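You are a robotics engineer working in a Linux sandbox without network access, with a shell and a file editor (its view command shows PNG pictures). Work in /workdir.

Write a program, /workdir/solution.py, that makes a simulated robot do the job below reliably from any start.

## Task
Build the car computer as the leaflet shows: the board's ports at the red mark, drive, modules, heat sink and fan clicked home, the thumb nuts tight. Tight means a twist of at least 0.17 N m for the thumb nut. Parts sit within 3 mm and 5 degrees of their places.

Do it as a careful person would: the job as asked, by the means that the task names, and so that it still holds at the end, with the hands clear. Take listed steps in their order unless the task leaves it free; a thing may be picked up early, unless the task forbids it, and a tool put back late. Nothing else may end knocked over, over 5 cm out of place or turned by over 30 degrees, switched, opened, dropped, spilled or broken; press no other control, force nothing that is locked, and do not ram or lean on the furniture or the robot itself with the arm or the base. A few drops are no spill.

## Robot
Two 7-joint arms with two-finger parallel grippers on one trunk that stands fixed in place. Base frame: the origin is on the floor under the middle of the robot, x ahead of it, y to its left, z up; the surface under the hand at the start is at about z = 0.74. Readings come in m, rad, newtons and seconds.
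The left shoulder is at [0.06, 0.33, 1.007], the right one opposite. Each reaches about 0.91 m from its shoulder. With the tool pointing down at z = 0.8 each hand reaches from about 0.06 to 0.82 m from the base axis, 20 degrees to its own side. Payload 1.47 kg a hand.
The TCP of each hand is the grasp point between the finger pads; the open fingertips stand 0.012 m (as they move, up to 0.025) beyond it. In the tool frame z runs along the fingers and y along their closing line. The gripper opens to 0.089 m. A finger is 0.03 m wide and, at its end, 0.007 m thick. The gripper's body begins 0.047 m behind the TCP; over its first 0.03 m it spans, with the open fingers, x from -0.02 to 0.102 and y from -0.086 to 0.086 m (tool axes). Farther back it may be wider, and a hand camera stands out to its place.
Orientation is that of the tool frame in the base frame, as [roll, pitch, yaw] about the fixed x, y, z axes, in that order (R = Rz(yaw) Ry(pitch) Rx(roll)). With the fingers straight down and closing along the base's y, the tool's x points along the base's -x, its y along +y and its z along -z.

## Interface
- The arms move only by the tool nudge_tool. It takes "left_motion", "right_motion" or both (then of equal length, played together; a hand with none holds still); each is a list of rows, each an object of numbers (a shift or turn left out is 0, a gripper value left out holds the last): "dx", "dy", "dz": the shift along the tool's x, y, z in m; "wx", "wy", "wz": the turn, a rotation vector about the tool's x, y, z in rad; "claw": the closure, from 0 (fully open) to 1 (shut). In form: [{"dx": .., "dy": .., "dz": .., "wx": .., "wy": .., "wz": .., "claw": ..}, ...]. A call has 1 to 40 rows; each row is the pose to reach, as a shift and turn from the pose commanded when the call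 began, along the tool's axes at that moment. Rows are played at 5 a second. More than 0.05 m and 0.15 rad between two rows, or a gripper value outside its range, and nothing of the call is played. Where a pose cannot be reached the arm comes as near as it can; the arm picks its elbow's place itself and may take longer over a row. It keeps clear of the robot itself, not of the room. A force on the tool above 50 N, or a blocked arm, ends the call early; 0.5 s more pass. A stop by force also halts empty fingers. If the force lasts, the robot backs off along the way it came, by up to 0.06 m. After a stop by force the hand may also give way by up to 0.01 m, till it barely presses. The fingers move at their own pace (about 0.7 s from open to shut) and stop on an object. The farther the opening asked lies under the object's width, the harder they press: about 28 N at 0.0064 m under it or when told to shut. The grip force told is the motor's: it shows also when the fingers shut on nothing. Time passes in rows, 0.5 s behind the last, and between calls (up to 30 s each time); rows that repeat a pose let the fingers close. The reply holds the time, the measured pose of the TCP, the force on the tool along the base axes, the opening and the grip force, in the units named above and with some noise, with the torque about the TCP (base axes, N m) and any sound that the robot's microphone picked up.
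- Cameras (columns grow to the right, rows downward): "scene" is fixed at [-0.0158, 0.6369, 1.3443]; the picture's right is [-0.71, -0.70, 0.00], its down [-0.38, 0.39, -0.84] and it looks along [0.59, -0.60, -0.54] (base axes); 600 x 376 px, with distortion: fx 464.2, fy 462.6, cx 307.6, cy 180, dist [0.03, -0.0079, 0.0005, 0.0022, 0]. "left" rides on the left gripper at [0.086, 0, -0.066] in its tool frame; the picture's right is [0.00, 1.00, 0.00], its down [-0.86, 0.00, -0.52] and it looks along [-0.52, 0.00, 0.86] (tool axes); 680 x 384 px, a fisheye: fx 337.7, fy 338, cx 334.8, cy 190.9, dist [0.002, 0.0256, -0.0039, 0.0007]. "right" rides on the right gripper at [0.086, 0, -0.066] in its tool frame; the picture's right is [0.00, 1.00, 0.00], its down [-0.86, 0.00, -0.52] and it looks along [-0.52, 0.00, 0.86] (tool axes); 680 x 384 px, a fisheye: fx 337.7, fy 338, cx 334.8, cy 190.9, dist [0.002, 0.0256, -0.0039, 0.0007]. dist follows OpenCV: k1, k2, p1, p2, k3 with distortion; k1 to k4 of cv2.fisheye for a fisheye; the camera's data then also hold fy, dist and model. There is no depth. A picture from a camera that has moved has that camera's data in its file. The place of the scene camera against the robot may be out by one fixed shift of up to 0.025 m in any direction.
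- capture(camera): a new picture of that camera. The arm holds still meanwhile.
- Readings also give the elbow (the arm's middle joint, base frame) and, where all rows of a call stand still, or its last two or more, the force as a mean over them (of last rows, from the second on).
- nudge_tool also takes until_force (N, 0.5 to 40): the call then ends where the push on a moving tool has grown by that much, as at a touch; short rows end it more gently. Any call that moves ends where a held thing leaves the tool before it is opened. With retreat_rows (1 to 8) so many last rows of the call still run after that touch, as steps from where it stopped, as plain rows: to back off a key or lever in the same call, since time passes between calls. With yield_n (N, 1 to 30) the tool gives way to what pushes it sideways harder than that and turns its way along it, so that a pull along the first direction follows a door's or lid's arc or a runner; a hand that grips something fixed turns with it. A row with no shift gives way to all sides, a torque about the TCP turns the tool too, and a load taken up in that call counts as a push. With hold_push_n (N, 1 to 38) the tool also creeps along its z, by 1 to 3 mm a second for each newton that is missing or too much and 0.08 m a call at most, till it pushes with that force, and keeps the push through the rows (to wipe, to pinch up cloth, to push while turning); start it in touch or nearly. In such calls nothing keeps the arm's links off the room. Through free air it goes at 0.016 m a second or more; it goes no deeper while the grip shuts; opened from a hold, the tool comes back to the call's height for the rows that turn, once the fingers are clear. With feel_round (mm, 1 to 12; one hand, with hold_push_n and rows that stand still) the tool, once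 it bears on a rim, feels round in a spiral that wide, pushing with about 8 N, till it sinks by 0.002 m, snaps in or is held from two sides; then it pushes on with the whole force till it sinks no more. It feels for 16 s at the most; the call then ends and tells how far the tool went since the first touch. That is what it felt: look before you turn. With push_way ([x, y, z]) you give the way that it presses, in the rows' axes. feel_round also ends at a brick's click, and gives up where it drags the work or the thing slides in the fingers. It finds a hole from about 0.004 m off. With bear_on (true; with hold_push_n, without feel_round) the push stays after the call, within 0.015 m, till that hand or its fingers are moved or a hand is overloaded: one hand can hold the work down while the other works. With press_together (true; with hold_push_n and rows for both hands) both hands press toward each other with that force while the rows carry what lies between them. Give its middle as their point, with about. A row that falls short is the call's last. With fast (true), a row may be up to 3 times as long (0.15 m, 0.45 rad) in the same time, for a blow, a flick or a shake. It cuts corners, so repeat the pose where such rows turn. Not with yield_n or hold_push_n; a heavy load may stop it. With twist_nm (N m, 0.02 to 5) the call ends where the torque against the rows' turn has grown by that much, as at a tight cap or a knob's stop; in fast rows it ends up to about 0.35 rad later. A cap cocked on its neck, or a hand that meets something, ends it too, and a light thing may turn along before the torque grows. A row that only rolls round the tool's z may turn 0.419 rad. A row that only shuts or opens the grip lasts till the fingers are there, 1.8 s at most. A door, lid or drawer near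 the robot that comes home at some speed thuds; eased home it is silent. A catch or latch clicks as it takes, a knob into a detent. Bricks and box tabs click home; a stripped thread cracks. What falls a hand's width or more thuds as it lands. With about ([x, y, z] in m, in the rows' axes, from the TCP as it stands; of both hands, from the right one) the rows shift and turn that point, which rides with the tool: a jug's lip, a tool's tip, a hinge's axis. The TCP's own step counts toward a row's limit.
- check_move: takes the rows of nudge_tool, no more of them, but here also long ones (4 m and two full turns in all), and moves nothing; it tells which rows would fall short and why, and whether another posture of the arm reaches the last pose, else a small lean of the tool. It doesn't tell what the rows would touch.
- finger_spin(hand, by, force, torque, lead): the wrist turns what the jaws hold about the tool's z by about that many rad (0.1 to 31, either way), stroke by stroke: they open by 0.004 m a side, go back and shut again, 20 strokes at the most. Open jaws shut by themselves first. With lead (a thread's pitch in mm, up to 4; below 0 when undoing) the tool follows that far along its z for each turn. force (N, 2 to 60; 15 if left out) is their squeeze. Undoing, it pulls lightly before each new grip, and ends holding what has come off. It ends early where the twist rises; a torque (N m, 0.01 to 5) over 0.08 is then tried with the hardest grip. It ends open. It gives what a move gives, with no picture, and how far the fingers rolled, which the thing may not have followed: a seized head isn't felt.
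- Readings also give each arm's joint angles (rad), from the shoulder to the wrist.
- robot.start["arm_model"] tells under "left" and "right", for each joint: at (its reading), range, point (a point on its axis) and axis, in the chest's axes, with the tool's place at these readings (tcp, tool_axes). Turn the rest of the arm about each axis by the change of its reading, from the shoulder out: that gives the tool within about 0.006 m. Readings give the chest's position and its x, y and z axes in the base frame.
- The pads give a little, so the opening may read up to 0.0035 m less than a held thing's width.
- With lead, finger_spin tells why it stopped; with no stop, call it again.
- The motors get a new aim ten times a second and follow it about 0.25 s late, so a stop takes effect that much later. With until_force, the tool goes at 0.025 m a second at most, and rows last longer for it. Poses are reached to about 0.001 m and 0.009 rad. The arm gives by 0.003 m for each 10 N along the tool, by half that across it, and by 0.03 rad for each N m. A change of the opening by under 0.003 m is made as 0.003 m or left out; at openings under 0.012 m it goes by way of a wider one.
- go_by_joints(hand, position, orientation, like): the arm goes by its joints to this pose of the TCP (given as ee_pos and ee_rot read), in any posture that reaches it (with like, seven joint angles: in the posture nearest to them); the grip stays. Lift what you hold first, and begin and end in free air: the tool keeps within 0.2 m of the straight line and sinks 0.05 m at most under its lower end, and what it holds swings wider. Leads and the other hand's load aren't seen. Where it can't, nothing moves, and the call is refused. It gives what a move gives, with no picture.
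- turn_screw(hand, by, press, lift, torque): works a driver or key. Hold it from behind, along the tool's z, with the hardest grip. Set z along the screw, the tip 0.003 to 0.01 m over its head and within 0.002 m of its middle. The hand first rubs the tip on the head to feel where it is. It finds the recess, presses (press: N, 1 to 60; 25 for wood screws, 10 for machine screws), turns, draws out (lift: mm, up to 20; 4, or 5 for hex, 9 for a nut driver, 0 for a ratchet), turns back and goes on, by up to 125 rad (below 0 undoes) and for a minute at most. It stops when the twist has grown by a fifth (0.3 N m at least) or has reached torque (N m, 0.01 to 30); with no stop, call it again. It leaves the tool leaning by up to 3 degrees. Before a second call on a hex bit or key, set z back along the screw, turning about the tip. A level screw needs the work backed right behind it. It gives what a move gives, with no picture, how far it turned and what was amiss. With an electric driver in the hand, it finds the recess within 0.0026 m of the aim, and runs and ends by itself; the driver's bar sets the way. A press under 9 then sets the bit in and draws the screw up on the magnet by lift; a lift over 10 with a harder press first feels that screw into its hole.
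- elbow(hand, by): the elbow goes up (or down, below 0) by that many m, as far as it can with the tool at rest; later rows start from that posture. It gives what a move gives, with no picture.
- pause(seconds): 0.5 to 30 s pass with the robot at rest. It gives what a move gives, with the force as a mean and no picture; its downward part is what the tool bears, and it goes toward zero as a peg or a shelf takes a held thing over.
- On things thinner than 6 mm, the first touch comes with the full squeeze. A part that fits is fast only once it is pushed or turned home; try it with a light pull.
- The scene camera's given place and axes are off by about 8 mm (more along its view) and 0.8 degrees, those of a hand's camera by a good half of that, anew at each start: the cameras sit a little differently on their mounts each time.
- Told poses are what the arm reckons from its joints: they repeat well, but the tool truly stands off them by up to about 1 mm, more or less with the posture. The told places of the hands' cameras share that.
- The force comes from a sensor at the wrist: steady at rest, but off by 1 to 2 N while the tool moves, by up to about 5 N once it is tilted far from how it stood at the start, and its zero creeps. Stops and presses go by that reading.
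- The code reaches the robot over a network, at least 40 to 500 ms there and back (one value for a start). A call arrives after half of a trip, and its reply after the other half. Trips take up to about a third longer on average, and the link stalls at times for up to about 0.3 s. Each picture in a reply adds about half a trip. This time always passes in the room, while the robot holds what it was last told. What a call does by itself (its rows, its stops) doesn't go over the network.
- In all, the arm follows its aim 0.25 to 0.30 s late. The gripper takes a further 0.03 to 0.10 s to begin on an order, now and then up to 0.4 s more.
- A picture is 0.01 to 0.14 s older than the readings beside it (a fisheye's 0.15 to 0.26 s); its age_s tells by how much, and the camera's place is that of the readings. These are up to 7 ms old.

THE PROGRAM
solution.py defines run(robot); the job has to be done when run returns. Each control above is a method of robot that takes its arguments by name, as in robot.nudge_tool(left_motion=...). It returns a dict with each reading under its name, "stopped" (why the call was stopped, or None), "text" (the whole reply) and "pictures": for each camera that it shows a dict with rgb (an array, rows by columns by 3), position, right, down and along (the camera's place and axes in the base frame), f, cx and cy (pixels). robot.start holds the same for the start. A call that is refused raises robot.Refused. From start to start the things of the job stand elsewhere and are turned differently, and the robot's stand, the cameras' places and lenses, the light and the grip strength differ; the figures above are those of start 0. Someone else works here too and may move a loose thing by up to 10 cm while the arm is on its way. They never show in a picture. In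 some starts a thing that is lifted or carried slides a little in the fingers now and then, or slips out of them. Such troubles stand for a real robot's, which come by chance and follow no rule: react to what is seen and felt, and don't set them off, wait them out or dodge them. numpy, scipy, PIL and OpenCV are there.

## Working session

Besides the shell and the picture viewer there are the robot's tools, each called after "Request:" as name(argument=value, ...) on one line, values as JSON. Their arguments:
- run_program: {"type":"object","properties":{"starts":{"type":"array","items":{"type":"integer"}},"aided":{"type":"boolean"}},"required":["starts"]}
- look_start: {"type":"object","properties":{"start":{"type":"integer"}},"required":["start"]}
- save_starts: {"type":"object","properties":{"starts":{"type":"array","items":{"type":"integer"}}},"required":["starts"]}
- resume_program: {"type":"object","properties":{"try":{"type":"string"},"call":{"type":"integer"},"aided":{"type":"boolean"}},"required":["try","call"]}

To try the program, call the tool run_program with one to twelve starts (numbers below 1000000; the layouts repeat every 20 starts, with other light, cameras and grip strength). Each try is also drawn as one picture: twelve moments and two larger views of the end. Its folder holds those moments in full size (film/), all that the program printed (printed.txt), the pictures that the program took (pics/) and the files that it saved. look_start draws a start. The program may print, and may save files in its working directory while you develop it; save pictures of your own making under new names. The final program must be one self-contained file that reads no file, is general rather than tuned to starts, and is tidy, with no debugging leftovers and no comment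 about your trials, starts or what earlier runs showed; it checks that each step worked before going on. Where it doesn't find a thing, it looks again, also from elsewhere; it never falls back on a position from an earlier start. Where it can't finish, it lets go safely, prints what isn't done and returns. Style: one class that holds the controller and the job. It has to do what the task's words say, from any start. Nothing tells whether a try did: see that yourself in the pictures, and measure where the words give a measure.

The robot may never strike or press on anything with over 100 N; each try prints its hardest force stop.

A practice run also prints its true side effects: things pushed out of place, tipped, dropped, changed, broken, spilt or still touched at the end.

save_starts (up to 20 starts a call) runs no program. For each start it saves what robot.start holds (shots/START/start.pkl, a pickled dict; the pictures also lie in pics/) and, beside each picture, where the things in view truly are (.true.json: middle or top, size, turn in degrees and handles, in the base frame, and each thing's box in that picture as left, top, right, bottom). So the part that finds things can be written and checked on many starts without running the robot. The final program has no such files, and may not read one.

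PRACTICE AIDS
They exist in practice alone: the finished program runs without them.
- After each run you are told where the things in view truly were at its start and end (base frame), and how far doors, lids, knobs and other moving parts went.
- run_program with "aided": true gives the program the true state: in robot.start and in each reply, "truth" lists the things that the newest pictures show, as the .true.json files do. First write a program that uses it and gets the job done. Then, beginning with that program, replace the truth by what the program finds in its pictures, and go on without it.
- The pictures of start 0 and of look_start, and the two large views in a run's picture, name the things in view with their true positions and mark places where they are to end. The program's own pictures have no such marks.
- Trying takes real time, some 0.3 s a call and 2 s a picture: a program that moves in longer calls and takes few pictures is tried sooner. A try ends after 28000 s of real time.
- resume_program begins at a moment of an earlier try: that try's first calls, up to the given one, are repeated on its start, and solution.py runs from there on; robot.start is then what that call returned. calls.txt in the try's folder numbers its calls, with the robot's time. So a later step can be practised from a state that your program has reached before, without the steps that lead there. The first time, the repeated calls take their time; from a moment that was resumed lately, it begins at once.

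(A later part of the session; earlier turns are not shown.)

```bash
cd /workdir && cat src/a_head.py src/b_shapes.py src/c_parts.py src/c2_hand.py
```

```text
"""Build the small car computer: drive, board, modules, heat sink, fan, spacers, cover and thumb nuts.

Every part is found by fitting its shape to pictures of the hand cameras, which are calibrated first
on the chassis and on the fingers. A part is measured again in the fingers, against the place where it
goes, before it is set in, and each step is checked by feel and by sight.
Poses are 4 x 4 matrices in the base frame, in metres; shapes are written in millimetres.
"""
import functools
import itertools
from types import SimpleNamespace

import cv2
import numpy as np
from scipy.spatial.transform import Rotation

MM = 0.001
HANDS = ("left", "right")
UP = np.array([0.0, 0.0, 1.0])
FULL_OPENING = 0.0888


# ---------------------------------------------------------------- poses

def pose(place=(0, 0, 0), turn=(0, 0, 0)):
    """Pose from a place and a rotation vector or matrix."""
    result = np.eye(4)
    result[:3, :3] = turn if np.ndim(turn) == 2 else cv2.Rodrigues(np.asarray(turn, float))[0]
    result[:3, 3] = place
    return result


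def shift(x=0.0, y=0.0, z=0.0):
    return pose((x, y, z))


def spin(x=0.0, y=0.0, z=0.0):
    return pose(turn=(x, y, z))


def invert(a):
    return pose(-a[:3, :3].T @ a[:3, 3], a[:3, :3].T)


def carry(a, points):
    return np.asarray(points) @ a[:3, :3].T + a[:3, 3]


def twist(a):
    """A pose as six numbers: its shift and its rotation vector."""
    return np.r_[a[:3, 3], Rotation.from_matrix(a[:3, :3]).as_rotvec()]


def unit(v):
    return v / (np.linalg.norm(v, axis=-1, keepdims=True) + 1e-12)


def swing(a, b):
    """The shortest rotation that takes direction a to direction b."""
    axis = np.cross(a, b)
    angle = np.arctan2(np.linalg.norm(axis), np.dot(a, b))
    return pose(turn=angle * (unit(axis) if np.linalg.norm(axis) > 1e-9 else np.array([1.0, 0, 0])))


def heading(a):
    return np.arctan2(a[1, 0], a[0, 0])


def tilt(a):
    return np.arccos(np.clip(a[2, 2], -1, 1))


def fingers_down(yaw=0.0, lean=0.0):
    """Tool orientation; at yaw 0 the camera looks along x, and lean swings the fingertips that way."""
    return spin(z=yaw) @ spin(y=np.pi - lean)


def tip_length(opening):
    """How far the fingertips stand beyond the TCP."""
    return np.sqrt(0.055 ** 2 - (opening / 2 - 0.009) ** 2) - 0.030


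# ---------------------------------------------------------------- arms

def make_arm(model, chest):
    points = np.array(model["point"]) + chest
    axes = unit(np.array(model["axis"]))
    tool = pose(np.array(model["tcp"]) + chest, np.array(model["tool_axes"]).T)
    return SimpleNamespace(rest=np.array(model["at"]), limits=np.array(model["range"]), points=points,
                           axes=axes, tool=tool, shoulder=points[0], side=-np.sign(axes[0, 2]))


def forward(arm, joints):
    """The tool's pose, and a point and the direction of each joint's axis."""
    chain, points, axes = np.eye(4), np.zeros((7, 3)), np.zeros((7, 3))
    for k in range(7):
        points[k], axes[k] = carry(chain, arm.points[k]), chain[:3, :3] @ arm.axes[k]
        turn = cv2.Rodrigues(arm.axes[k] * (joints[k] - arm.rest[k]))[0]
        chain = chain @ pose(arm.points[k] - turn @ arm.points[k], turn)
    return chain @ arm.tool, points, axes


def spare_reach(arm, tool):
    """By how much the arm is short of being stretched at this pose."""
    along = tool[:3, 2]
    wrist = tool[:3, 3] - 0.247 * along - arm.shoulder
    axial = wrist @ along
    return 0.649 - np.hypot(axial, np.linalg.norm(wrist - axial * along) - 0.076)


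def posture(arm, tool):
    """Joint angles for a pose with the elbow up and room to the joints' limits, or None."""
    if spare_reach(arm, tool) < 0.002:
        return None
    wrist = tool[:3, 3] - 0.247 * tool[:3, 2] - arm.shoulder
    bearing = np.arctan2(wrist[1], wrist[0])
    upright = swing(tool[:3, 2], -UP) @ tool @ spin(y=np.pi)
    roll = (arm.side * (heading(upright) - bearing)) % (2 * np.pi) - np.pi
    lean = np.arcsin(tool[:2, 2] @ [np.cos(bearing), np.sin(bearing)])
    joints = np.array([-arm.side * bearing, 0.3, 0.0, 1.8, 0.0, 1.04 - lean, roll])
    ease = np.array([0.0, 0.0, 1.0, 0.0, 0.5, 0.0, 0.0])
    low, high = arm.limits[:, 0] + 0.12, arm.limits[:, 1] - 0.12
    weight = np.array([300, 300, 300, 100, 100, 100])
    for _ in range(40):
        now, points, axes = forward(arm, joints)
        miss = np.r_[tool[:3, 3] - now[:3, 3], twist(tool @ invert(now))[3:]]
        slope = np.r_[np.cross(axes, now[:3, 3] - points).T, axes.T] * weight[:, None]
        excess = np.clip(joints, low, high) - joints
        stiff = 100.0 * (excess != 0)
        step = np.linalg.solve(slope.T @ slope + np.diag(ease + stiff + 0.3),
                               slope.T @ (miss * weight) - ease * joints + stiff * excess)
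        joints = joints + step * min(1.0, 0.4 / (np.abs(step).max() + 1e-9))
        if np.abs(step).max() < 2e-3:
            break
    reached = np.abs(miss[:3]).max() < 0.001 and np.abs(miss[3:]).max() < 0.005
    return joints if reached and np.abs(excess).max() < 0.04 and abs(joints[2]) < 0.9 else None


# ---------------------------------------------------------------- cameras

def to_pixels(view, points):
    """Pixels of points given in the camera's frame (fisheye model)."""
    radius = np.hypot(points[..., 0], points[..., 1]) + 1e-9
    angle = np.minimum(np.arctan2(radius, points[..., 2]), 1.6)
    a2, k = angle * angle, view.dist
    bent = angle * (1 + a2 * (k[0] + a2 * (k[1] + a2 * (k[2] + a2 * k[3]))))
    return points[..., :2] * (bent / radius)[..., None] * view.focal + view.centre


def to_rays(view, pixels):
    """Unit rays in the camera's frame."""
    flat = (np.asarray(pixels, float) - view.centre) / view.focal
    bent = np.hypot(flat[..., 0], flat[..., 1]) + 1e-9
    angle, k = bent, view.dist
    for _ in range(6):
        a2 = angle * angle
        angle = bent / (1 + a2 * (k[0] + a2 * (k[1] + a2 * (k[2] + a2 * k[3]))))
    return np.concatenate([flat * (np.sin(angle) / bent)[..., None], np.cos(angle)[..., None]], -1)


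def camera_of(view):
    return view.tool @ view.eye.mount


def project(view, points):
    return to_pixels(view, carry(invert(camera_of(view)), points))


def on_level(view, pixels, height):
    """Where the rays of these pixels meet a level plane."""
    camera = camera_of(view)
    rays = to_rays(view, pixels) @ camera[:3, :3].T
    return camera[:3, 3] + rays * ((height - camera[2, 3]) / np.minimum(rays[..., 2], -0.05))[..., None]


def sample(image, pixels):
    """Bilinear samples of an image; zero outside it."""
    flat = np.asarray(pixels, np.float32).reshape(-1, 2)
    count = len(flat)
    grid = np.resize(flat, (count // 1024 + 1, 1024, 2)) if count else np.zeros((1, 1, 2), np.float32)
    values = cv2.remap(image, grid, None, cv2.INTER_LINEAR)
    return values.reshape(-1, *image.shape[2:])[:count].reshape(*np.shape(pixels)[:-1], *image.shape[2:])


# ---------------------------------------------------------------- shapes

def box(colour, x0, x1, y0, y1, z0, z1):
    return [(colour, False, np.array([x0, y0, z0]) * MM, np.array([x1, y1, z1]) * MM)]


def rod(colour, x, y, radius, z0, z1):
    return [(colour, True, np.array([x - radius, y - radius, z0]) * MM, np.array([x + radius, y + radius, z1]) * MM)]


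def frame(colour, x0, x1, y0, y1, z0, z1, wall):
    return (box(colour, x0, x1, y0, y0 + wall, z0, z1) + box(colour, x0, x1, y1 - wall, y1, z0, z1)
            + box(colour, x0, x0 + wall, y0, y1, z0, z1) + box(colour, x1 - wall, x1, y0, y1, z0, z1))


def both_ways(solids):
    """The solids together with their copies turned by half a turn."""
    flip = np.array([-1, -1, 1])
    return solids + [(colour, is_round, np.minimum(low * flip, high * flip), np.maximum(low * flip, high * flip))
                     for colour, is_round, low, high in solids]


def make_shape(solids, spacing=2.5):
    """A union of boxes and upright rods, with points along their edges and the two faces that meet there."""
    rows, eye = [], np.eye(3)
    for index, (colour, is_round, low, high) in enumerate(solids):
        middle, half = (low + high) / 2, (high - low) / 2
        if colour is None:
            continue
        if is_round:
            for angle in np.arange(0, 2 * np.pi, min(0.4, spacing * MM / half[0])):
                out = np.array([np.cos(angle), np.sin(angle), 0.0])
                rows += [(index, *(middle + out * half[0] + s * half[2] * UP), *out, *(s * UP)) for s in (-1, 1)]
            for z in np.arange(low[2] + MM, high[2] - MM, spacing * MM):
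                rows += [(index, middle[0], middle[1], z, 0, 0, 0, 0, 0, s) for s in (-1, 1)]
            continue
        for k in range(3):
            count = int((2 * half[k] - 1.5 * MM) / (spacing * MM) + 0.7)
            steps = ((np.arange(count) + 0.5) / max(count, 1) * 2 - 1) * (half[k] - 0.75 * MM)
            for a, b in itertools.product((eye[k - 1], -eye[k - 1]), (eye[k - 2], -eye[k - 2])):
                rows += [(index, *(middle + (a + b) * half + step * eye[k]), *a, *b) for step in steps]
    rows = np.array(rows).reshape(-1, 10)
    colours, is_round, low, high = zip(*solids)
    corners = np.min(low, axis=0), np.max(high, axis=0)
    return SimpleNamespace(colours=np.array([colour or "" for colour in colours]), round=np.array(is_round),
                           low=np.array(low), high=np.array(high), middle=np.mean(corners, axis=0),
                           radius=np.linalg.norm(corners[1] - corners[0]) / 2,
                           owner=rows[:, 0].astype(int), points=rows[:, 1:4], face_a=rows[:, 4:7], face_b=rows[:, 7:])


def ray_depths(shape, origin, rays):
    """For each ray and solid, the distance at which the ray enters it, or infinity."""
    slow = 1 / np.where(np.abs(rays) < 1e-9, 1e-9, rays)[:, None, :]
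    near, far = (shape.low - origin) * slow, (shape.high - origin) * slow
    near, far = np.minimum(near, far), np.maximum(near, far)
    enter = np.maximum(np.maximum(near[..., 0], near[..., 1]), near[..., 2])
    leave = np.minimum(np.minimum(far[..., 0], far[..., 1]), far[..., 2])
    if shape.round.any():
        low, high = shape.low[shape.round], shape.high[shape.round]
        offset = (low + high)[:, :2] / 2 - origin[:2]
        flat = np.sum(rays[:, :2] ** 2, 1, keepdims=True) + 1e-12
        along = rays[:, :2] @ offset.T / flat
        square = along ** 2 - (np.sum(offset ** 2, 1) - ((high - low)[:, 0] / 2) ** 2) / flat
        chord = np.sqrt(np.maximum(square, 0))
        enter[:, shape.round] = np.maximum(enter[:, shape.round], along - chord)
        leave[:, shape.round] = np.minimum(leave[:, shape.round], along + chord)
    return np.where((enter < leave) & (enter > 0), enter, np.inf)


def clearance(shape, points):
    """Distance of each point from the shape; negative inside."""
    offset = np.abs(points[:, None, :] - (shape.low + shape.high) / 2)
    half = (shape.high - shape.low) / 2
    beyond = offset - half
    radial = np.hypot(offset[..., 0], offset[..., 1]) - half[:, 0]
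    beyond[..., 0] = np.where(shape.round, radial, beyond[..., 0])
    beyond[..., 1] = np.where(shape.round, -1.0, beyond[..., 1])
    return (np.linalg.norm(np.maximum(beyond, 0), axis=2) + np.minimum(beyond.max(2), 0)).min(1)


def contour(shape, origin):
    """The outline of each solid as seen from a point: edge points, directions, outward normals and solids."""
    points, a, b = shape.points.copy(), shape.face_a.copy(), shape.face_b
    tangents = np.cross(a, b)
    flank = ~a.any(1)
    if flank.any():
        radius = (shape.high - shape.low)[shape.owner[flank], :1] / 2
        toward = (origin - points[flank]) * [1, 1, 0]
        ratio = np.minimum(radius / (np.linalg.norm(toward, axis=1, keepdims=True) + 1e-9), 1)
        a[flank] = unit(toward) * ratio + np.cross(b[flank], unit(toward)) * np.sqrt(1 - ratio ** 2)
        points[flank] += a[flank] * radius
        tangents[flank] = UP
    sight = unit(origin - points)
    keep = np.where(flank, np.abs(sight[:, 2]) < 0.98, (np.sum(a * sight, 1) > 0) != (np.sum(b * sight, 1) > 0))
    keep &= np.abs(np.sum(tangents * sight, 1)) < 0.98
    outward = unit(np.cross(tangents, sight))
    outward *= np.sign(np.sum(outward * np.where(flank[:, None], a, a + b), 1))[:, None]
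    return np.flatnonzero(keep), points[keep], tangents[keep], outward[keep]


# ---------------------------------------------------------------- the parts, each with its origin under its middle

POSTS = [(x, y) for x in (-56, 56) for y in (-46, 46)]
SOLIDS = dict(
    chassis=box("grey", -90, 90, -75, 75, 6.4, 9.4) + box("red", -35, 35, 62, 71, 10, 13.5)
    + both_ways(box("black", 39.4, 43, -31, 31, 10, 15.7) + box("black", 24, 43, 27.4, 31, 10, 15.7)
                + box("black", 24, 43, -31, -27.4, 10, 15.7))
    + sum((rod("yellow", x, y, 5.6, 10, 29) + rod("metal", x, y, 2.9, 29, 87.7) for x, y in POSTS), []),
    drive=box("grey", -38.6, 38.6, -26.6, 26.6, 0, 9.3) + box("white", -30, 30, -21, 8.6, 9.5, 9.52)
    + box("blue", -30, 30, 8.6, 21, 9.5, 9.52),
    board=box("green", -66, 66, -56, 56, 0.4, 2) + sum((rod("hole", x, y, 3.7, 2, 2.02) for x, y in POSTS), [])
    + sum((box("metal", x - 8.8, x + 8.8, 37, 54.8, 2, 18) for x in (-20, 0, 20)), [])
    + frame("black", -44, 8, -23, 29, 2, 6.7, 2.5) + box("metal", -33, -3, -12, 18, 2, 4)
    + frame("yellow", 31, 41, -37, 37, 2, 8.8, 2.5) + frame("white", -30, 20, -52, -36, 2, 8.8, 2.5),
    power=box("white", -22, 22, -5, 5, 0, 12) + box("yellow", -22, 22, -0.8, 0.8, 12, 33)
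    + both_ways(box("grey", -17.5, -6.5, -4.8, -0.8, 17.8, 28.6)),
    memory=box("green", -0.8, 0.8, -34, 34, 0, 30)
    + sum((box("chip", -2, 2, y - 6, y + 6, 8.3, 25.5) for y in (-24, -8, 8, 24)), []),
    sink=box("metal", -22.8, 22.8, -22.8, 22.8, 0, 15) + frame("black", -23, 23, -23, 23, 15, 18, 2.5),
    fan=box("black", -19.8, 19.8, -19.8, 19.8, 0.5, 11.5) + rod("blue", 0, 0, 7, 11.5, 11.8),
    spacer=rod("red", 0, 0, 7, 0, 42) + rod("hole", 0, 0, 3.6, -0.02, 0) + rod("hole", 0, 0, 3.6, 42, 42.02),
    cover=box("glass", -68, 68, -58, 58, 0.5, 4) + box("metal", -23.8, 23.8, -5.6, 5.6, 4, 21.8)
    + sum((rod("hole", x, y, 3.7, 4, 4.02) for x, y in POSTS), []),
    nut=rod("yellow", 0, 0, 12.5, 6, 15) + rod("yellow", 0, 0, 7, 0, 6)
    + rod("hole", 0, 0, 3.2, -0.02, 0) + rod("hole", 0, 0, 3.2, 15, 15.02),
    left_mat=box("brown", -130, 130, -135, 135, 0, 8) + box("pale", 15, 105, 11, 19, 8, 17)
    + box("pale", 15, 105, 81, 89, 8, 17) + frame("pale", 34.5, 115.5, -83.5, -66.5, 8, 16, 5.5)
    + frame("pale", -13, 9, -108, -52, 8, 14, 4.5),
    right_mat=box("brown", -130, 130, -110, 110, 0, 8) + box("pale", 20, 110, -39, -31, 8, 17)
    + box("pale", 20, 110, 31, 39, 8, 17) + sum((rod("pale", -40, y, 2, 8, 16) for y in (-78, -26, 26, 78)), []),
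    leaflet=box("white", 0, 300, -210, 210, 0, 2),
)
LEAFLET_SLOPE = 1.0
SHAPES = {name: make_shape(solids) for name, solids in SOLIDS.items()}


# ---------------------------------------------------------------- the gripper, in the tool's frame

MOUNT = pose([0.0864, 0, -0.0664], [-0.426, -0.426, 1.5284])
MOUNT_SPREAD = np.array([0.005, 0.005, 0.010, 0.008, 0.008, 0.008])
VIEW_SPREAD = np.array([0.0003, 0.0003, 0.0003, 0.0013, 0.0013, 0.0013])


@functools.lru_cache(maxsize=64)
def finger_shape(opening):
    side, tip = opening / 2 / MM, tip_length(opening) / MM
    return make_shape(both_ways(box("black", -14.6, 15, side + 0.15, side + 7.6, tip - 26, tip - 2.2)
                                + box(None, -17, 17, side - 2, side + 30, tip - 60, tip - 25.9)
                                + box(None, -11, 16, side + 7.6, side + 30, tip - 26, tip - 7)), spacing=1.5)


@functools.lru_cache(maxsize=64)
def gripper_shape(opening):
    """What hides the view of the hand's own camera."""
    side, tip = opening / 2 / MM, tip_length(opening) / MM
    return make_shape(both_ways(box(None, -17, 17, side - 0.3, side + 9, tip - 42, tip + 1)
                                + box(None, -11, 11, side + 2, side + 16, tip - 50, tip - 4)
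                                + box(None, -14, 14, side - 6, side + 46, tip - 90, tip - 38)))
```

```bash
cd /workdir && cat src/d_sight.py src/e_find.py
```

```text
# ---------------------------------------------------------------- fitting shapes to pictures

# How each colour differs from what lies around it, in the logarithms of red, green and blue.
CONTRAST = dict(red=(1, -1, 0), green=(-1, 1, 0), blue=(-1, 0, 1), yellow=(0.3, 0.7, -1), grey=(-1.5, 0, 1.5),
                glass=(-2.5, 0, 2.5), black=(-0.3, -0.2, 0), white=(0.2, 0, 0.3), brown=(0, -1, 0), pale=(0, 1, 0))


def make_view(picture, tool, eye, opening):
    rgb = picture["rgb"].astype(np.float32)
    return SimpleNamespace(image=cv2.GaussianBlur(rgb, (0, 0), 0.6), tool=tool, eye=eye, opening=opening,
                           focal=np.array([picture["f"], picture["fy"]]), dist=np.array(picture["dist"]),
                           centre=np.array([picture["cx"], picture["cy"]]))


def hidden(blockers, origin, points):
    """Which points lie behind one of the blockers, given as shapes with their poses."""
    result = np.zeros(len(points), bool)
    for shape, place in blockers:
        back = invert(place)
        start = carry(back, origin)
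        rays = carry(back, points) - start
        far, rays = np.linalg.norm(rays, axis=1), unit(rays)
        middle, radius = shape.middle - start, shape.radius
        near = np.flatnonzero(middle @ middle - np.maximum(rays @ middle, 0) ** 2 < radius ** 2)
        result[near] |= ray_depths(shape, start, rays[near]).min(1) < far[near] - 1.5 * MM
    return result


def in_picture(view, pixels, border=4):
    return np.all((pixels > border) & (pixels < np.array(view.image.shape[1::-1]) - 1 - border), axis=-1)


def visible_edges(shape, place, view, blockers):
    """The points of the shape's outline that the view should show, and how their pixels move with them."""
    camera = camera_of(view)
    to_camera = invert(camera) @ place
    origin = invert(to_camera)[:3, 3]
    index, points, tangents, outward = contour(shape, origin)
    owner, far = shape.owner[index], np.linalg.norm(points - origin, axis=1)
    inner = ray_depths(shape, origin, unit(points - outward * 0.05 * MM - origin))
    outer = ray_depths(shape, origin, unit(points + outward * far[:, None] * 0.002 - origin))
    nearest = outer.min(1)
    behind = shape.colours[outer.argmin(1)]
    merged = np.isfinite(nearest) & ((behind == shape.colours[owner]) | (behind == ""))
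    pixels = to_pixels(view, carry(to_camera, points))
    keep = (inner.min(1) > inner[np.arange(len(owner)), owner] - 0.1 * MM) & np.isfinite(inner.min(1))
    keep &= ~merged & (nearest > far - 4 * MM) & in_picture(view, pixels)
    keep[keep] = ~hidden(blockers, camera[:3, 3], carry(place, points[keep]))
    points, pixels = points[keep], pixels[keep]
    slopes = (to_pixels(view, carry(to_camera, points[:, None] + 1e-5 * np.eye(3))) - pixels[:, None]) / 1e-5
    along = unit(np.einsum("nk,nkj->nj", tangents[keep], slopes))
    across = along[:, ::-1] * [1, -1]
    across *= np.sign(np.einsum("nk,nkj,nj->n", outward[keep], slopes, across))[:, None]
    return SimpleNamespace(owner=owner[keep], points=points, pixels=pixels, along=along, across=across,
                           slope=np.einsum("nkj,nj->nk", slopes, across), to_camera=to_camera)


def match_edges(shape, edges, view, reach):
    """For each outline point, how many pixels outward the best edge of the picture lies, and how clear it is."""
    steps = np.arange(-reach - 2, reach + 2.01, 0.5)
    grid = (edges.pixels[:, None, None] + edges.across[:, None, None] * steps[:, None, None]
            + edges.along[:, None, None] * np.array([-1.2, 0, 1.2])[:, None])
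    profile = sample(view.image, grid).mean(2)
    steep = np.linalg.norm(profile[:, 2:] - profile[:, :-2], axis=2)
    wanted = np.array([CONTRAST.get(colour, (0, 0, 0)) for colour in shape.colours])[edges.owner]
    fall = np.einsum("nsc,nc->ns", np.log((profile[:, :-6] + 8) / (profile[:, 6:] + 8)), wanted)
    right_way = np.where(wanted.any(1)[:, None], np.clip(fall / 0.15, 0, 1), 0.6)
    before, here, after = steep[:, 1:-3], steep[:, 2:-2], steep[:, 3:-1]
    clear = (here >= before) * (here > after) * right_way * np.clip((here - 2) / (here + 4), 0, 1)
    best = np.argmax(clear * np.exp(-0.5 * (steps[3:-3] / (0.6 * reach)) ** 2), axis=1)
    pick = np.arange(len(best)), best
    bend = np.minimum(before[pick] - 2 * here[pick] + after[pick], -1e-6)
    return steps[3:-3][best] + np.clip(0.25 * (before[pick] - after[pick]) / bend, -0.3, 0.3), clear[pick]


def leverage(edges, to_frame):
    """How the edge points move in the picture when the shape shifts and turns in a given frame."""
    slope = edges.slope @ to_frame[:3, :3].T
    return np.c_[slope, np.cross(carry(to_frame, edges.points), slope)]


def fit(shape, place, views, spread, reaches=(6, 4, 3, 2, 2), blockers=(), expected=None, calibrate=False):
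    """Move a shape till its outline lies on the edges of the pictures.

    spread says how far it may be from the expected pose, along and about its own axes. Each view may be
    a little off its told pose. With calibrate the camera's mount is fitted too, with the fingers' help.
    """
    expected = place if expected is None else expected
    eye, count = views[0].eye, len(views)
    spreads = np.r_[spread, MOUNT_SPREAD if calibrate else np.full(6, 1e-8), np.tile(VIEW_SPREAD, count)]
    if count == 1:
        spreads[12:] = 1e-8
    errors = np.zeros((count, 6))
    for reach in reaches:
        slopes, gaps, clarity = [np.zeros((0, len(spreads)))], [[]], [[]]
        for k, view in enumerate(views):
            error = view.tool @ pose(errors[k, :3], errors[k, 3:]) @ invert(view.tool)
            terms = [(shape, error @ place, [(gripper_shape(view.opening), view.tool), *blockers])]
            for body, at, others in terms + calibrate * [(finger_shape(view.opening), view.tool, [])]:
                edges = visible_edges(body, at, view, others)
                gap, clear = match_edges(body, edges, view, reach)
                slope = np.zeros((len(gap), len(spreads)))
                slope[:, 6:12] = -leverage(edges, edges.to_camera)
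                if body is shape:
                    slope[:, :6] = leverage(edges, np.eye(4))
                    slope[:, 12 + 6 * k:18 + 6 * k] = leverage(edges, invert(view.tool) @ at)
                slopes, gaps, clarity = slopes + [slope], gaps + [gap], clarity + [clear]
        slope, gap, clear = np.vstack(slopes) * spreads, np.concatenate(gaps), np.concatenate(clarity)
        pull = np.r_[twist(invert(place) @ expected), calibrate * twist(invert(eye.mount) @ MOUNT), -errors.ravel()]
        step = np.zeros(len(spreads))
        for width in (0.6 * reach, 0.4 * reach, 0.3 * reach, 0.25 * reach):
            weight = 2 * clear / (1 + ((slope @ step - gap) / width) ** 2)
            firmness = slope.T @ (slope * weight[:, None]) + np.eye(len(spreads))
            step = np.linalg.solve(firmness, slope.T @ (weight * gap) + pull / spreads)
        agree = (np.abs(slope @ step - gap) < 1.0) * np.clip(clear / 0.4, 0, 1)
        step *= spreads
        place, errors = place @ pose(step[:3], step[3:6]), errors + step[12:].reshape(count, 6)
        if calibrate:
            eye.mount = eye.mount @ pose(step[6:9], step[9:12])
    doubt = (np.sqrt(np.diag(np.linalg.inv(firmness))) * spreads)[:6]
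    return SimpleNamespace(pose=place, match=agree.sum() / (len(agree) + 5), count=len(agree), doubt=doubt)


# ---------------------------------------------------------------- finding things by their colours

# A colour is a set of bounds: weights on lightness, redness and blueness against the table's wood, and the least sum.
COOL, WARM, PALE, DEEP, LIGHT, DARK = (0, -1, 1), (0, 1, -1), (0, 1, 1), (0, -1, -1), (0.5, 0, 0), (-0.5, 0, 0)
COLOURS = dict(
    red=[((0, 1, 0.5), 0.33)], green=[(DEEP, 0.18), (COOL, 0.1)], yellow=[(DEEP, 0.2), (WARM, 0.3)],
    blue=[(COOL, 0.75), ((0, 0, 1), 0.42)], grey=[(COOL, 0.28), (WARM, -0.75), (PALE, -0.12)],
    glass=[(COOL, 0.12), (WARM, -0.42), (PALE, -0.12), (DARK, 0.0), (LIGHT, -0.45)],
    white=[(COOL, 0.15), (WARM, -0.6), (PALE, -0.12), (LIGHT, -0.25)], black=[(DARK, 0.35), (COOL, 0.05)],
    metal=[(COOL, 0.12), (WARM, -0.7), (PALE, -0.15)], chip=[(DARK, 0.42)],
    brown=[(WARM, -0.15), (COOL, -0.4), (DARK, 0.1), ((0, 2, 2), 0.06)], pale=[(WARM, -0.2), (LIGHT, -0.12)],
    wood=[(WARM, -0.15), (COOL, -0.5), (PALE, -0.17), (DEEP, -0.27)])
KEY_COLOUR = dict(chassis="grey", drive="blue", board="green", power="yellow", memory="green", sink="black",
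                  fan="blue", spacer="red", cover="glass", nut="yellow", left_mat="brown", right_mat="brown",
                  leaflet="white")
ON_SIDE = [spin(x=np.pi / 2), spin(x=-np.pi / 2)]
RESTS = dict(power=ON_SIDE, memory=[spin(y=np.pi / 2)], spacer=ON_SIDE[:1], nut=[ON_SIDE[0], spin(x=0.8), spin(x=np.pi)],
             fan=ON_SIDE[:1], sink=ON_SIDE[:1] + [spin(y=np.pi / 2)])
WORKSPACE = np.array([[0.15, -0.62], [1.05, 0.68]])


def tones(view):
    logs = np.log(cv2.GaussianBlur(view.image, (0, 0), 0.8) + 8)
    return np.dstack([logs[..., 1], logs[..., 0] - logs[..., 1], logs[..., 2] - logs[..., 1]])


def learn_wood(view):
    """Note how the bare table looks to this camera."""
    tone = tones(view)[::4, ::4].reshape(-1, 3)
    tone = tone[(np.abs(tone[:, 1] - 0.23) < 0.12) & (np.abs(tone[:, 2] + 0.35) < 0.15)]
    if len(tone) > 2000 or not view.eye.wood:
        view.eye.wood.append(np.median(tone[tone[:, 0] >= np.percentile(tone[:, 0], 60)], axis=0))


def colour_maps(view, colours, blockers):
    """How well each pixel shows each colour; a last layer tells where the view is free."""
    tone = tones(view) - np.median(view.eye.wood, axis=0).astype(np.float32)
    layers = [np.min([np.clip((tone @ np.float32(w) - least) / 0.16 + 0.5, 0, 1) for w, least in COLOURS[c]], axis=0)
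              for c in colours]
    rows, columns = tone.shape[:2]
    pixels = np.stack(np.meshgrid(np.arange(2, columns, 4), np.arange(2, rows, 4)), -1)
    camera = camera_of(view)
    rays = to_rays(view, pixels.reshape(-1, 2)) @ camera[:3, :3].T
    covered = hidden([(gripper_shape(view.opening), view.tool), *blockers], camera[:3, 3], camera[:3, 3] + 2 * rays)
    free = cv2.resize((~covered).reshape(pixels.shape[:2]).astype(np.float32), (columns, rows))
    free[[0, -1]] = free[:, [0, -1]] = 0
    return np.dstack([layer * free for layer in layers] + [free])


@functools.lru_cache(maxsize=None)
def probes(kind):
    """Points on a thing's faces with their normals, colours and weights."""
    shape, random, found = SHAPES[kind], np.random.default_rng(1), {}
    for colour, is_round, low, high in zip(shape.colours, shape.round, shape.low, shape.high):
        half = (high - low) / 2
        areas = np.prod(half) / half
        axis = random.choice(3, 300, p=areas / areas.sum())
        normals = np.eye(3)[axis] * random.choice([-1, 1], (300, 1))
        points = np.where(normals != 0, normals, random.uniform(-0.92, 0.92, (300, 3)))
        if is_round:
            normals[axis < 2] = points[axis < 2] = unit(points[axis < 2] * [1, 1, 0])
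            points[axis < 2, 2] = random.uniform(-0.92, 0.92, np.sum(axis < 2))
        keep = np.hypot(*points.T[:2]) < (1.01 if is_round else 2)
        points = (low + high) / 2 + points * half
        keep &= clearance(shape, points + 0.6 * MM * normals) > 0.59 * MM
        keep &= (normals[:, 2] > -0.5) | (kind in RESTS)
        if colour in COLOURS:
            found.setdefault(colour, []).extend(np.c_[points, normals][keep])
    share = {colour: 60 if colour == KEY_COLOUR[kind] else 24 for colour in found}
    rows = np.vstack([random.permutation(found[colour])[:share[colour]] for colour in found])
    layer = np.concatenate([[k] * min(share[colour], len(found[colour])) for k, colour in enumerate(found)])
    return SimpleNamespace(points=rows[:, :3], normals=rows[:, 3:], layer=layer, colours=list(found),
                           weights=np.array([1.0 + (colour == KEY_COLOUR[kind]) for colour in found]))


def lowest(shape, places):
    """Height of the shape's lowest point in each pose."""
    slope, half = places[..., 2, None, :3], (shape.high - shape.low) / 2
    flat = np.where(shape.round, np.hypot(slope[..., 0], slope[..., 1]) * half[:, 0],
                    np.sum(np.abs(slope[..., :2]) * half[:, :2], -1))
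    depth = np.sum(slope * (shape.low + half), -1) - flat - np.abs(slope[..., 2]) * half[:, 2]
    return places[..., 2, 3] + depth.min(-1)


def colour_score(kind, places, views, maps):
    """For each pose, how well the pictures show the thing's colours there, and wood around it."""
    shape, probe = SHAPES[kind], probes(kind)
    points = probe.points @ places[:, :3, :3].transpose(0, 2, 1) + places[:, None, :3, 3]
    normals = probe.normals @ places[:, :3, :3].transpose(0, 2, 1)
    angles = np.arange(12) * np.pi / 6
    ring = np.c_[np.cos(angles), np.sin(angles), 0 * angles] * (shape.radius + 6 * MM)
    middles = places[:, :3, :3] @ shape.middle + places[:, :3, 3]
    middles[:, 2] = lowest(shape, places)
    points = np.concatenate([points, middles[:, None] + ring], 1).astype(np.float32)
    normals = np.concatenate([normals, np.broadcast_to(UP, (len(places), 12, 3))], 1)
    layer = np.r_[probe.layer, [len(probe.colours)] * 12]
    shown = seen = 0
    for view, layers in zip(views, maps):
        facing = np.clip(3 * np.sum(normals * unit(camera_of(view)[:3, 3] - points), -1), 0, 1)
        column, row = np.clip(np.rint(project(view, points)), 0, np.array(layers.shape[1::-1]) - 1).astype(int).T
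        shown, seen = shown + facing * layers[row.T, column.T, layer], seen + facing * layers[row.T, column.T, -1]
    groups = np.eye(len(probe.colours) + 1)[layer]
    share = (shown @ groups) / (seen @ groups + 0.04 * len(views) * groups.sum(0))
    key = share[:, probe.colours.index(KEY_COLOUR[kind])]
    return share[:, :-1] @ probe.weights / probe.weights.sum() * (0.6 + 0.4 * share[:, -1]) * np.minimum(1, 4 * key)


def jiggle(places, pivot, scale, random):
    """Copies of the poses, shifted and turned at random about a point of the thing."""
    steps = random.normal(size=(len(places), 6)) * scale
    moved = places.copy()
    moved[:, :3, :3] = Rotation.from_rotvec(steps[:, 3:]).as_matrix() @ places[:, :3, :3]
    moved[:, :3, 3] += steps[:, :3] + (places - moved)[:, :3, :3] @ pivot
    return moved


def propose(kind, views, table, blockers, near=None, radius=0.0, height=0.02):
    """Likely poses of a thing, the best first, whose foot is at most that high over the table."""
    shape, probe, random = SHAPES[kind], probes(kind), np.random.default_rng(2)
    maps = [colour_maps(view, probe.colours + ["wood"], blockers) for view in views]
    key, pivot, size = probe.colours.index(KEY_COLOUR[kind]), shape.middle, 2 * shape.radius
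    rests = np.array([spin(y=-LEAFLET_SLOPE)] if kind == "leaflet" else [np.eye(4)] * 2 + RESTS.get(kind, []))
    fixed = kind in ("chassis", "leaflet", "left_mat", "right_mat")

    def score(places):
        foot, middle = lowest(shape, places) - table, places[:, :3, :3] @ pivot + places[:, :3, 3]
        fits = np.all((middle[:, :2] > WORKSPACE[0]) & (middle[:, :2] < WORKSPACE[1]), 1)
        if near is not None:
            fits &= np.linalg.norm(middle[:, :2] - near[:2], axis=1) < radius
        afloat = np.maximum(-0.002 - foot, 0) + np.maximum(foot - height, 0)
        return colour_score(kind, places, views, maps) * fits - 20 * afloat

    seeds = []
    for view, layers in zip(views, maps):
        pixels = np.argwhere(layers[..., key] > 0.6)[:, ::-1]
        spots = on_level(view, pixels, table + 0.02)[:, :2]
        keep = np.all((spots > WORKSPACE[0]) & (spots < WORKSPACE[1]), 1)
        if near is not None:
            keep &= np.linalg.norm(spots - near[:2], axis=1) < radius + size / 2 + height
        if keep.sum() > 3:
            _, cell, crowd = np.unique(spots[keep] // size @ [1, 1000], return_inverse=True, return_counts=True)
            odds, count = 1 / np.maximum(crowd[cell], 20), 4000 // len(views)
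            places = jiggle(rests[random.integers(len(rests), size=count)], pivot, [0, 0, 0, 0, 0, 100], random)
            places[:, 2, 3] += table - lowest(shape, places) + (not fixed) * random.uniform(0, height, count)
            anchors = np.einsum("nij,nj->ni", places[:, :3, :3], random.choice(probe.points[probe.layer == key], count))
            chosen = random.choice(pixels[keep], count, p=odds / odds.sum())
            places[:, :3, 3] = on_level(view, chosen, places[:, 2, 3] + anchors[:, 2]) - anchors
            seeds.append(places)
    if not seeds:
        return []
    places = np.concatenate(seeds)
    scores = score(places)
    scale = np.array([0.1 * size, 0.1 * size, 0.004 * (not fixed), 0.12 * (not fixed), 0.12 * (not fixed), 0.25])
    for shrink, count in zip((1, 0.7, 0.5, 0.4, 0.3, 0.2, 0.15, 0.1), (24, 24, 16, 16, 12, 12, 12, 12)):
        best = distinct(places, scores, pivot, 0.3 * size, count)
        brood = jiggle(np.repeat(places[best], 60, axis=0), pivot, scale * shrink, random)
        places, scores = np.concatenate([places[best], brood]), np.r_[scores[best], score(brood)]
    return [(places[k], scores[k]) for k in distinct(places, scores, pivot, 0.3 * size, 12) if scores[k] > 0.15]


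def distinct(places, scores, pivot, apart, count):
    """Indices of the best poses; of those near one another only a few, and only if they are turned differently."""
    middles, scores, chosen = places[:, :3, :3] @ pivot + places[:, :3, 3], scores.copy(), []
    for _ in range(count):
        k = int(np.argmax(scores))
        close = np.linalg.norm(middles - middles[k], axis=1) < apart
        alike = np.sum(places[:, :3, :3] * places[k, :3, :3], (1, 2)) > 2.5
        scores[close] -= 0.12
        scores[close & alike] = -np.inf
        chosen.append(k)
    return chosen
```

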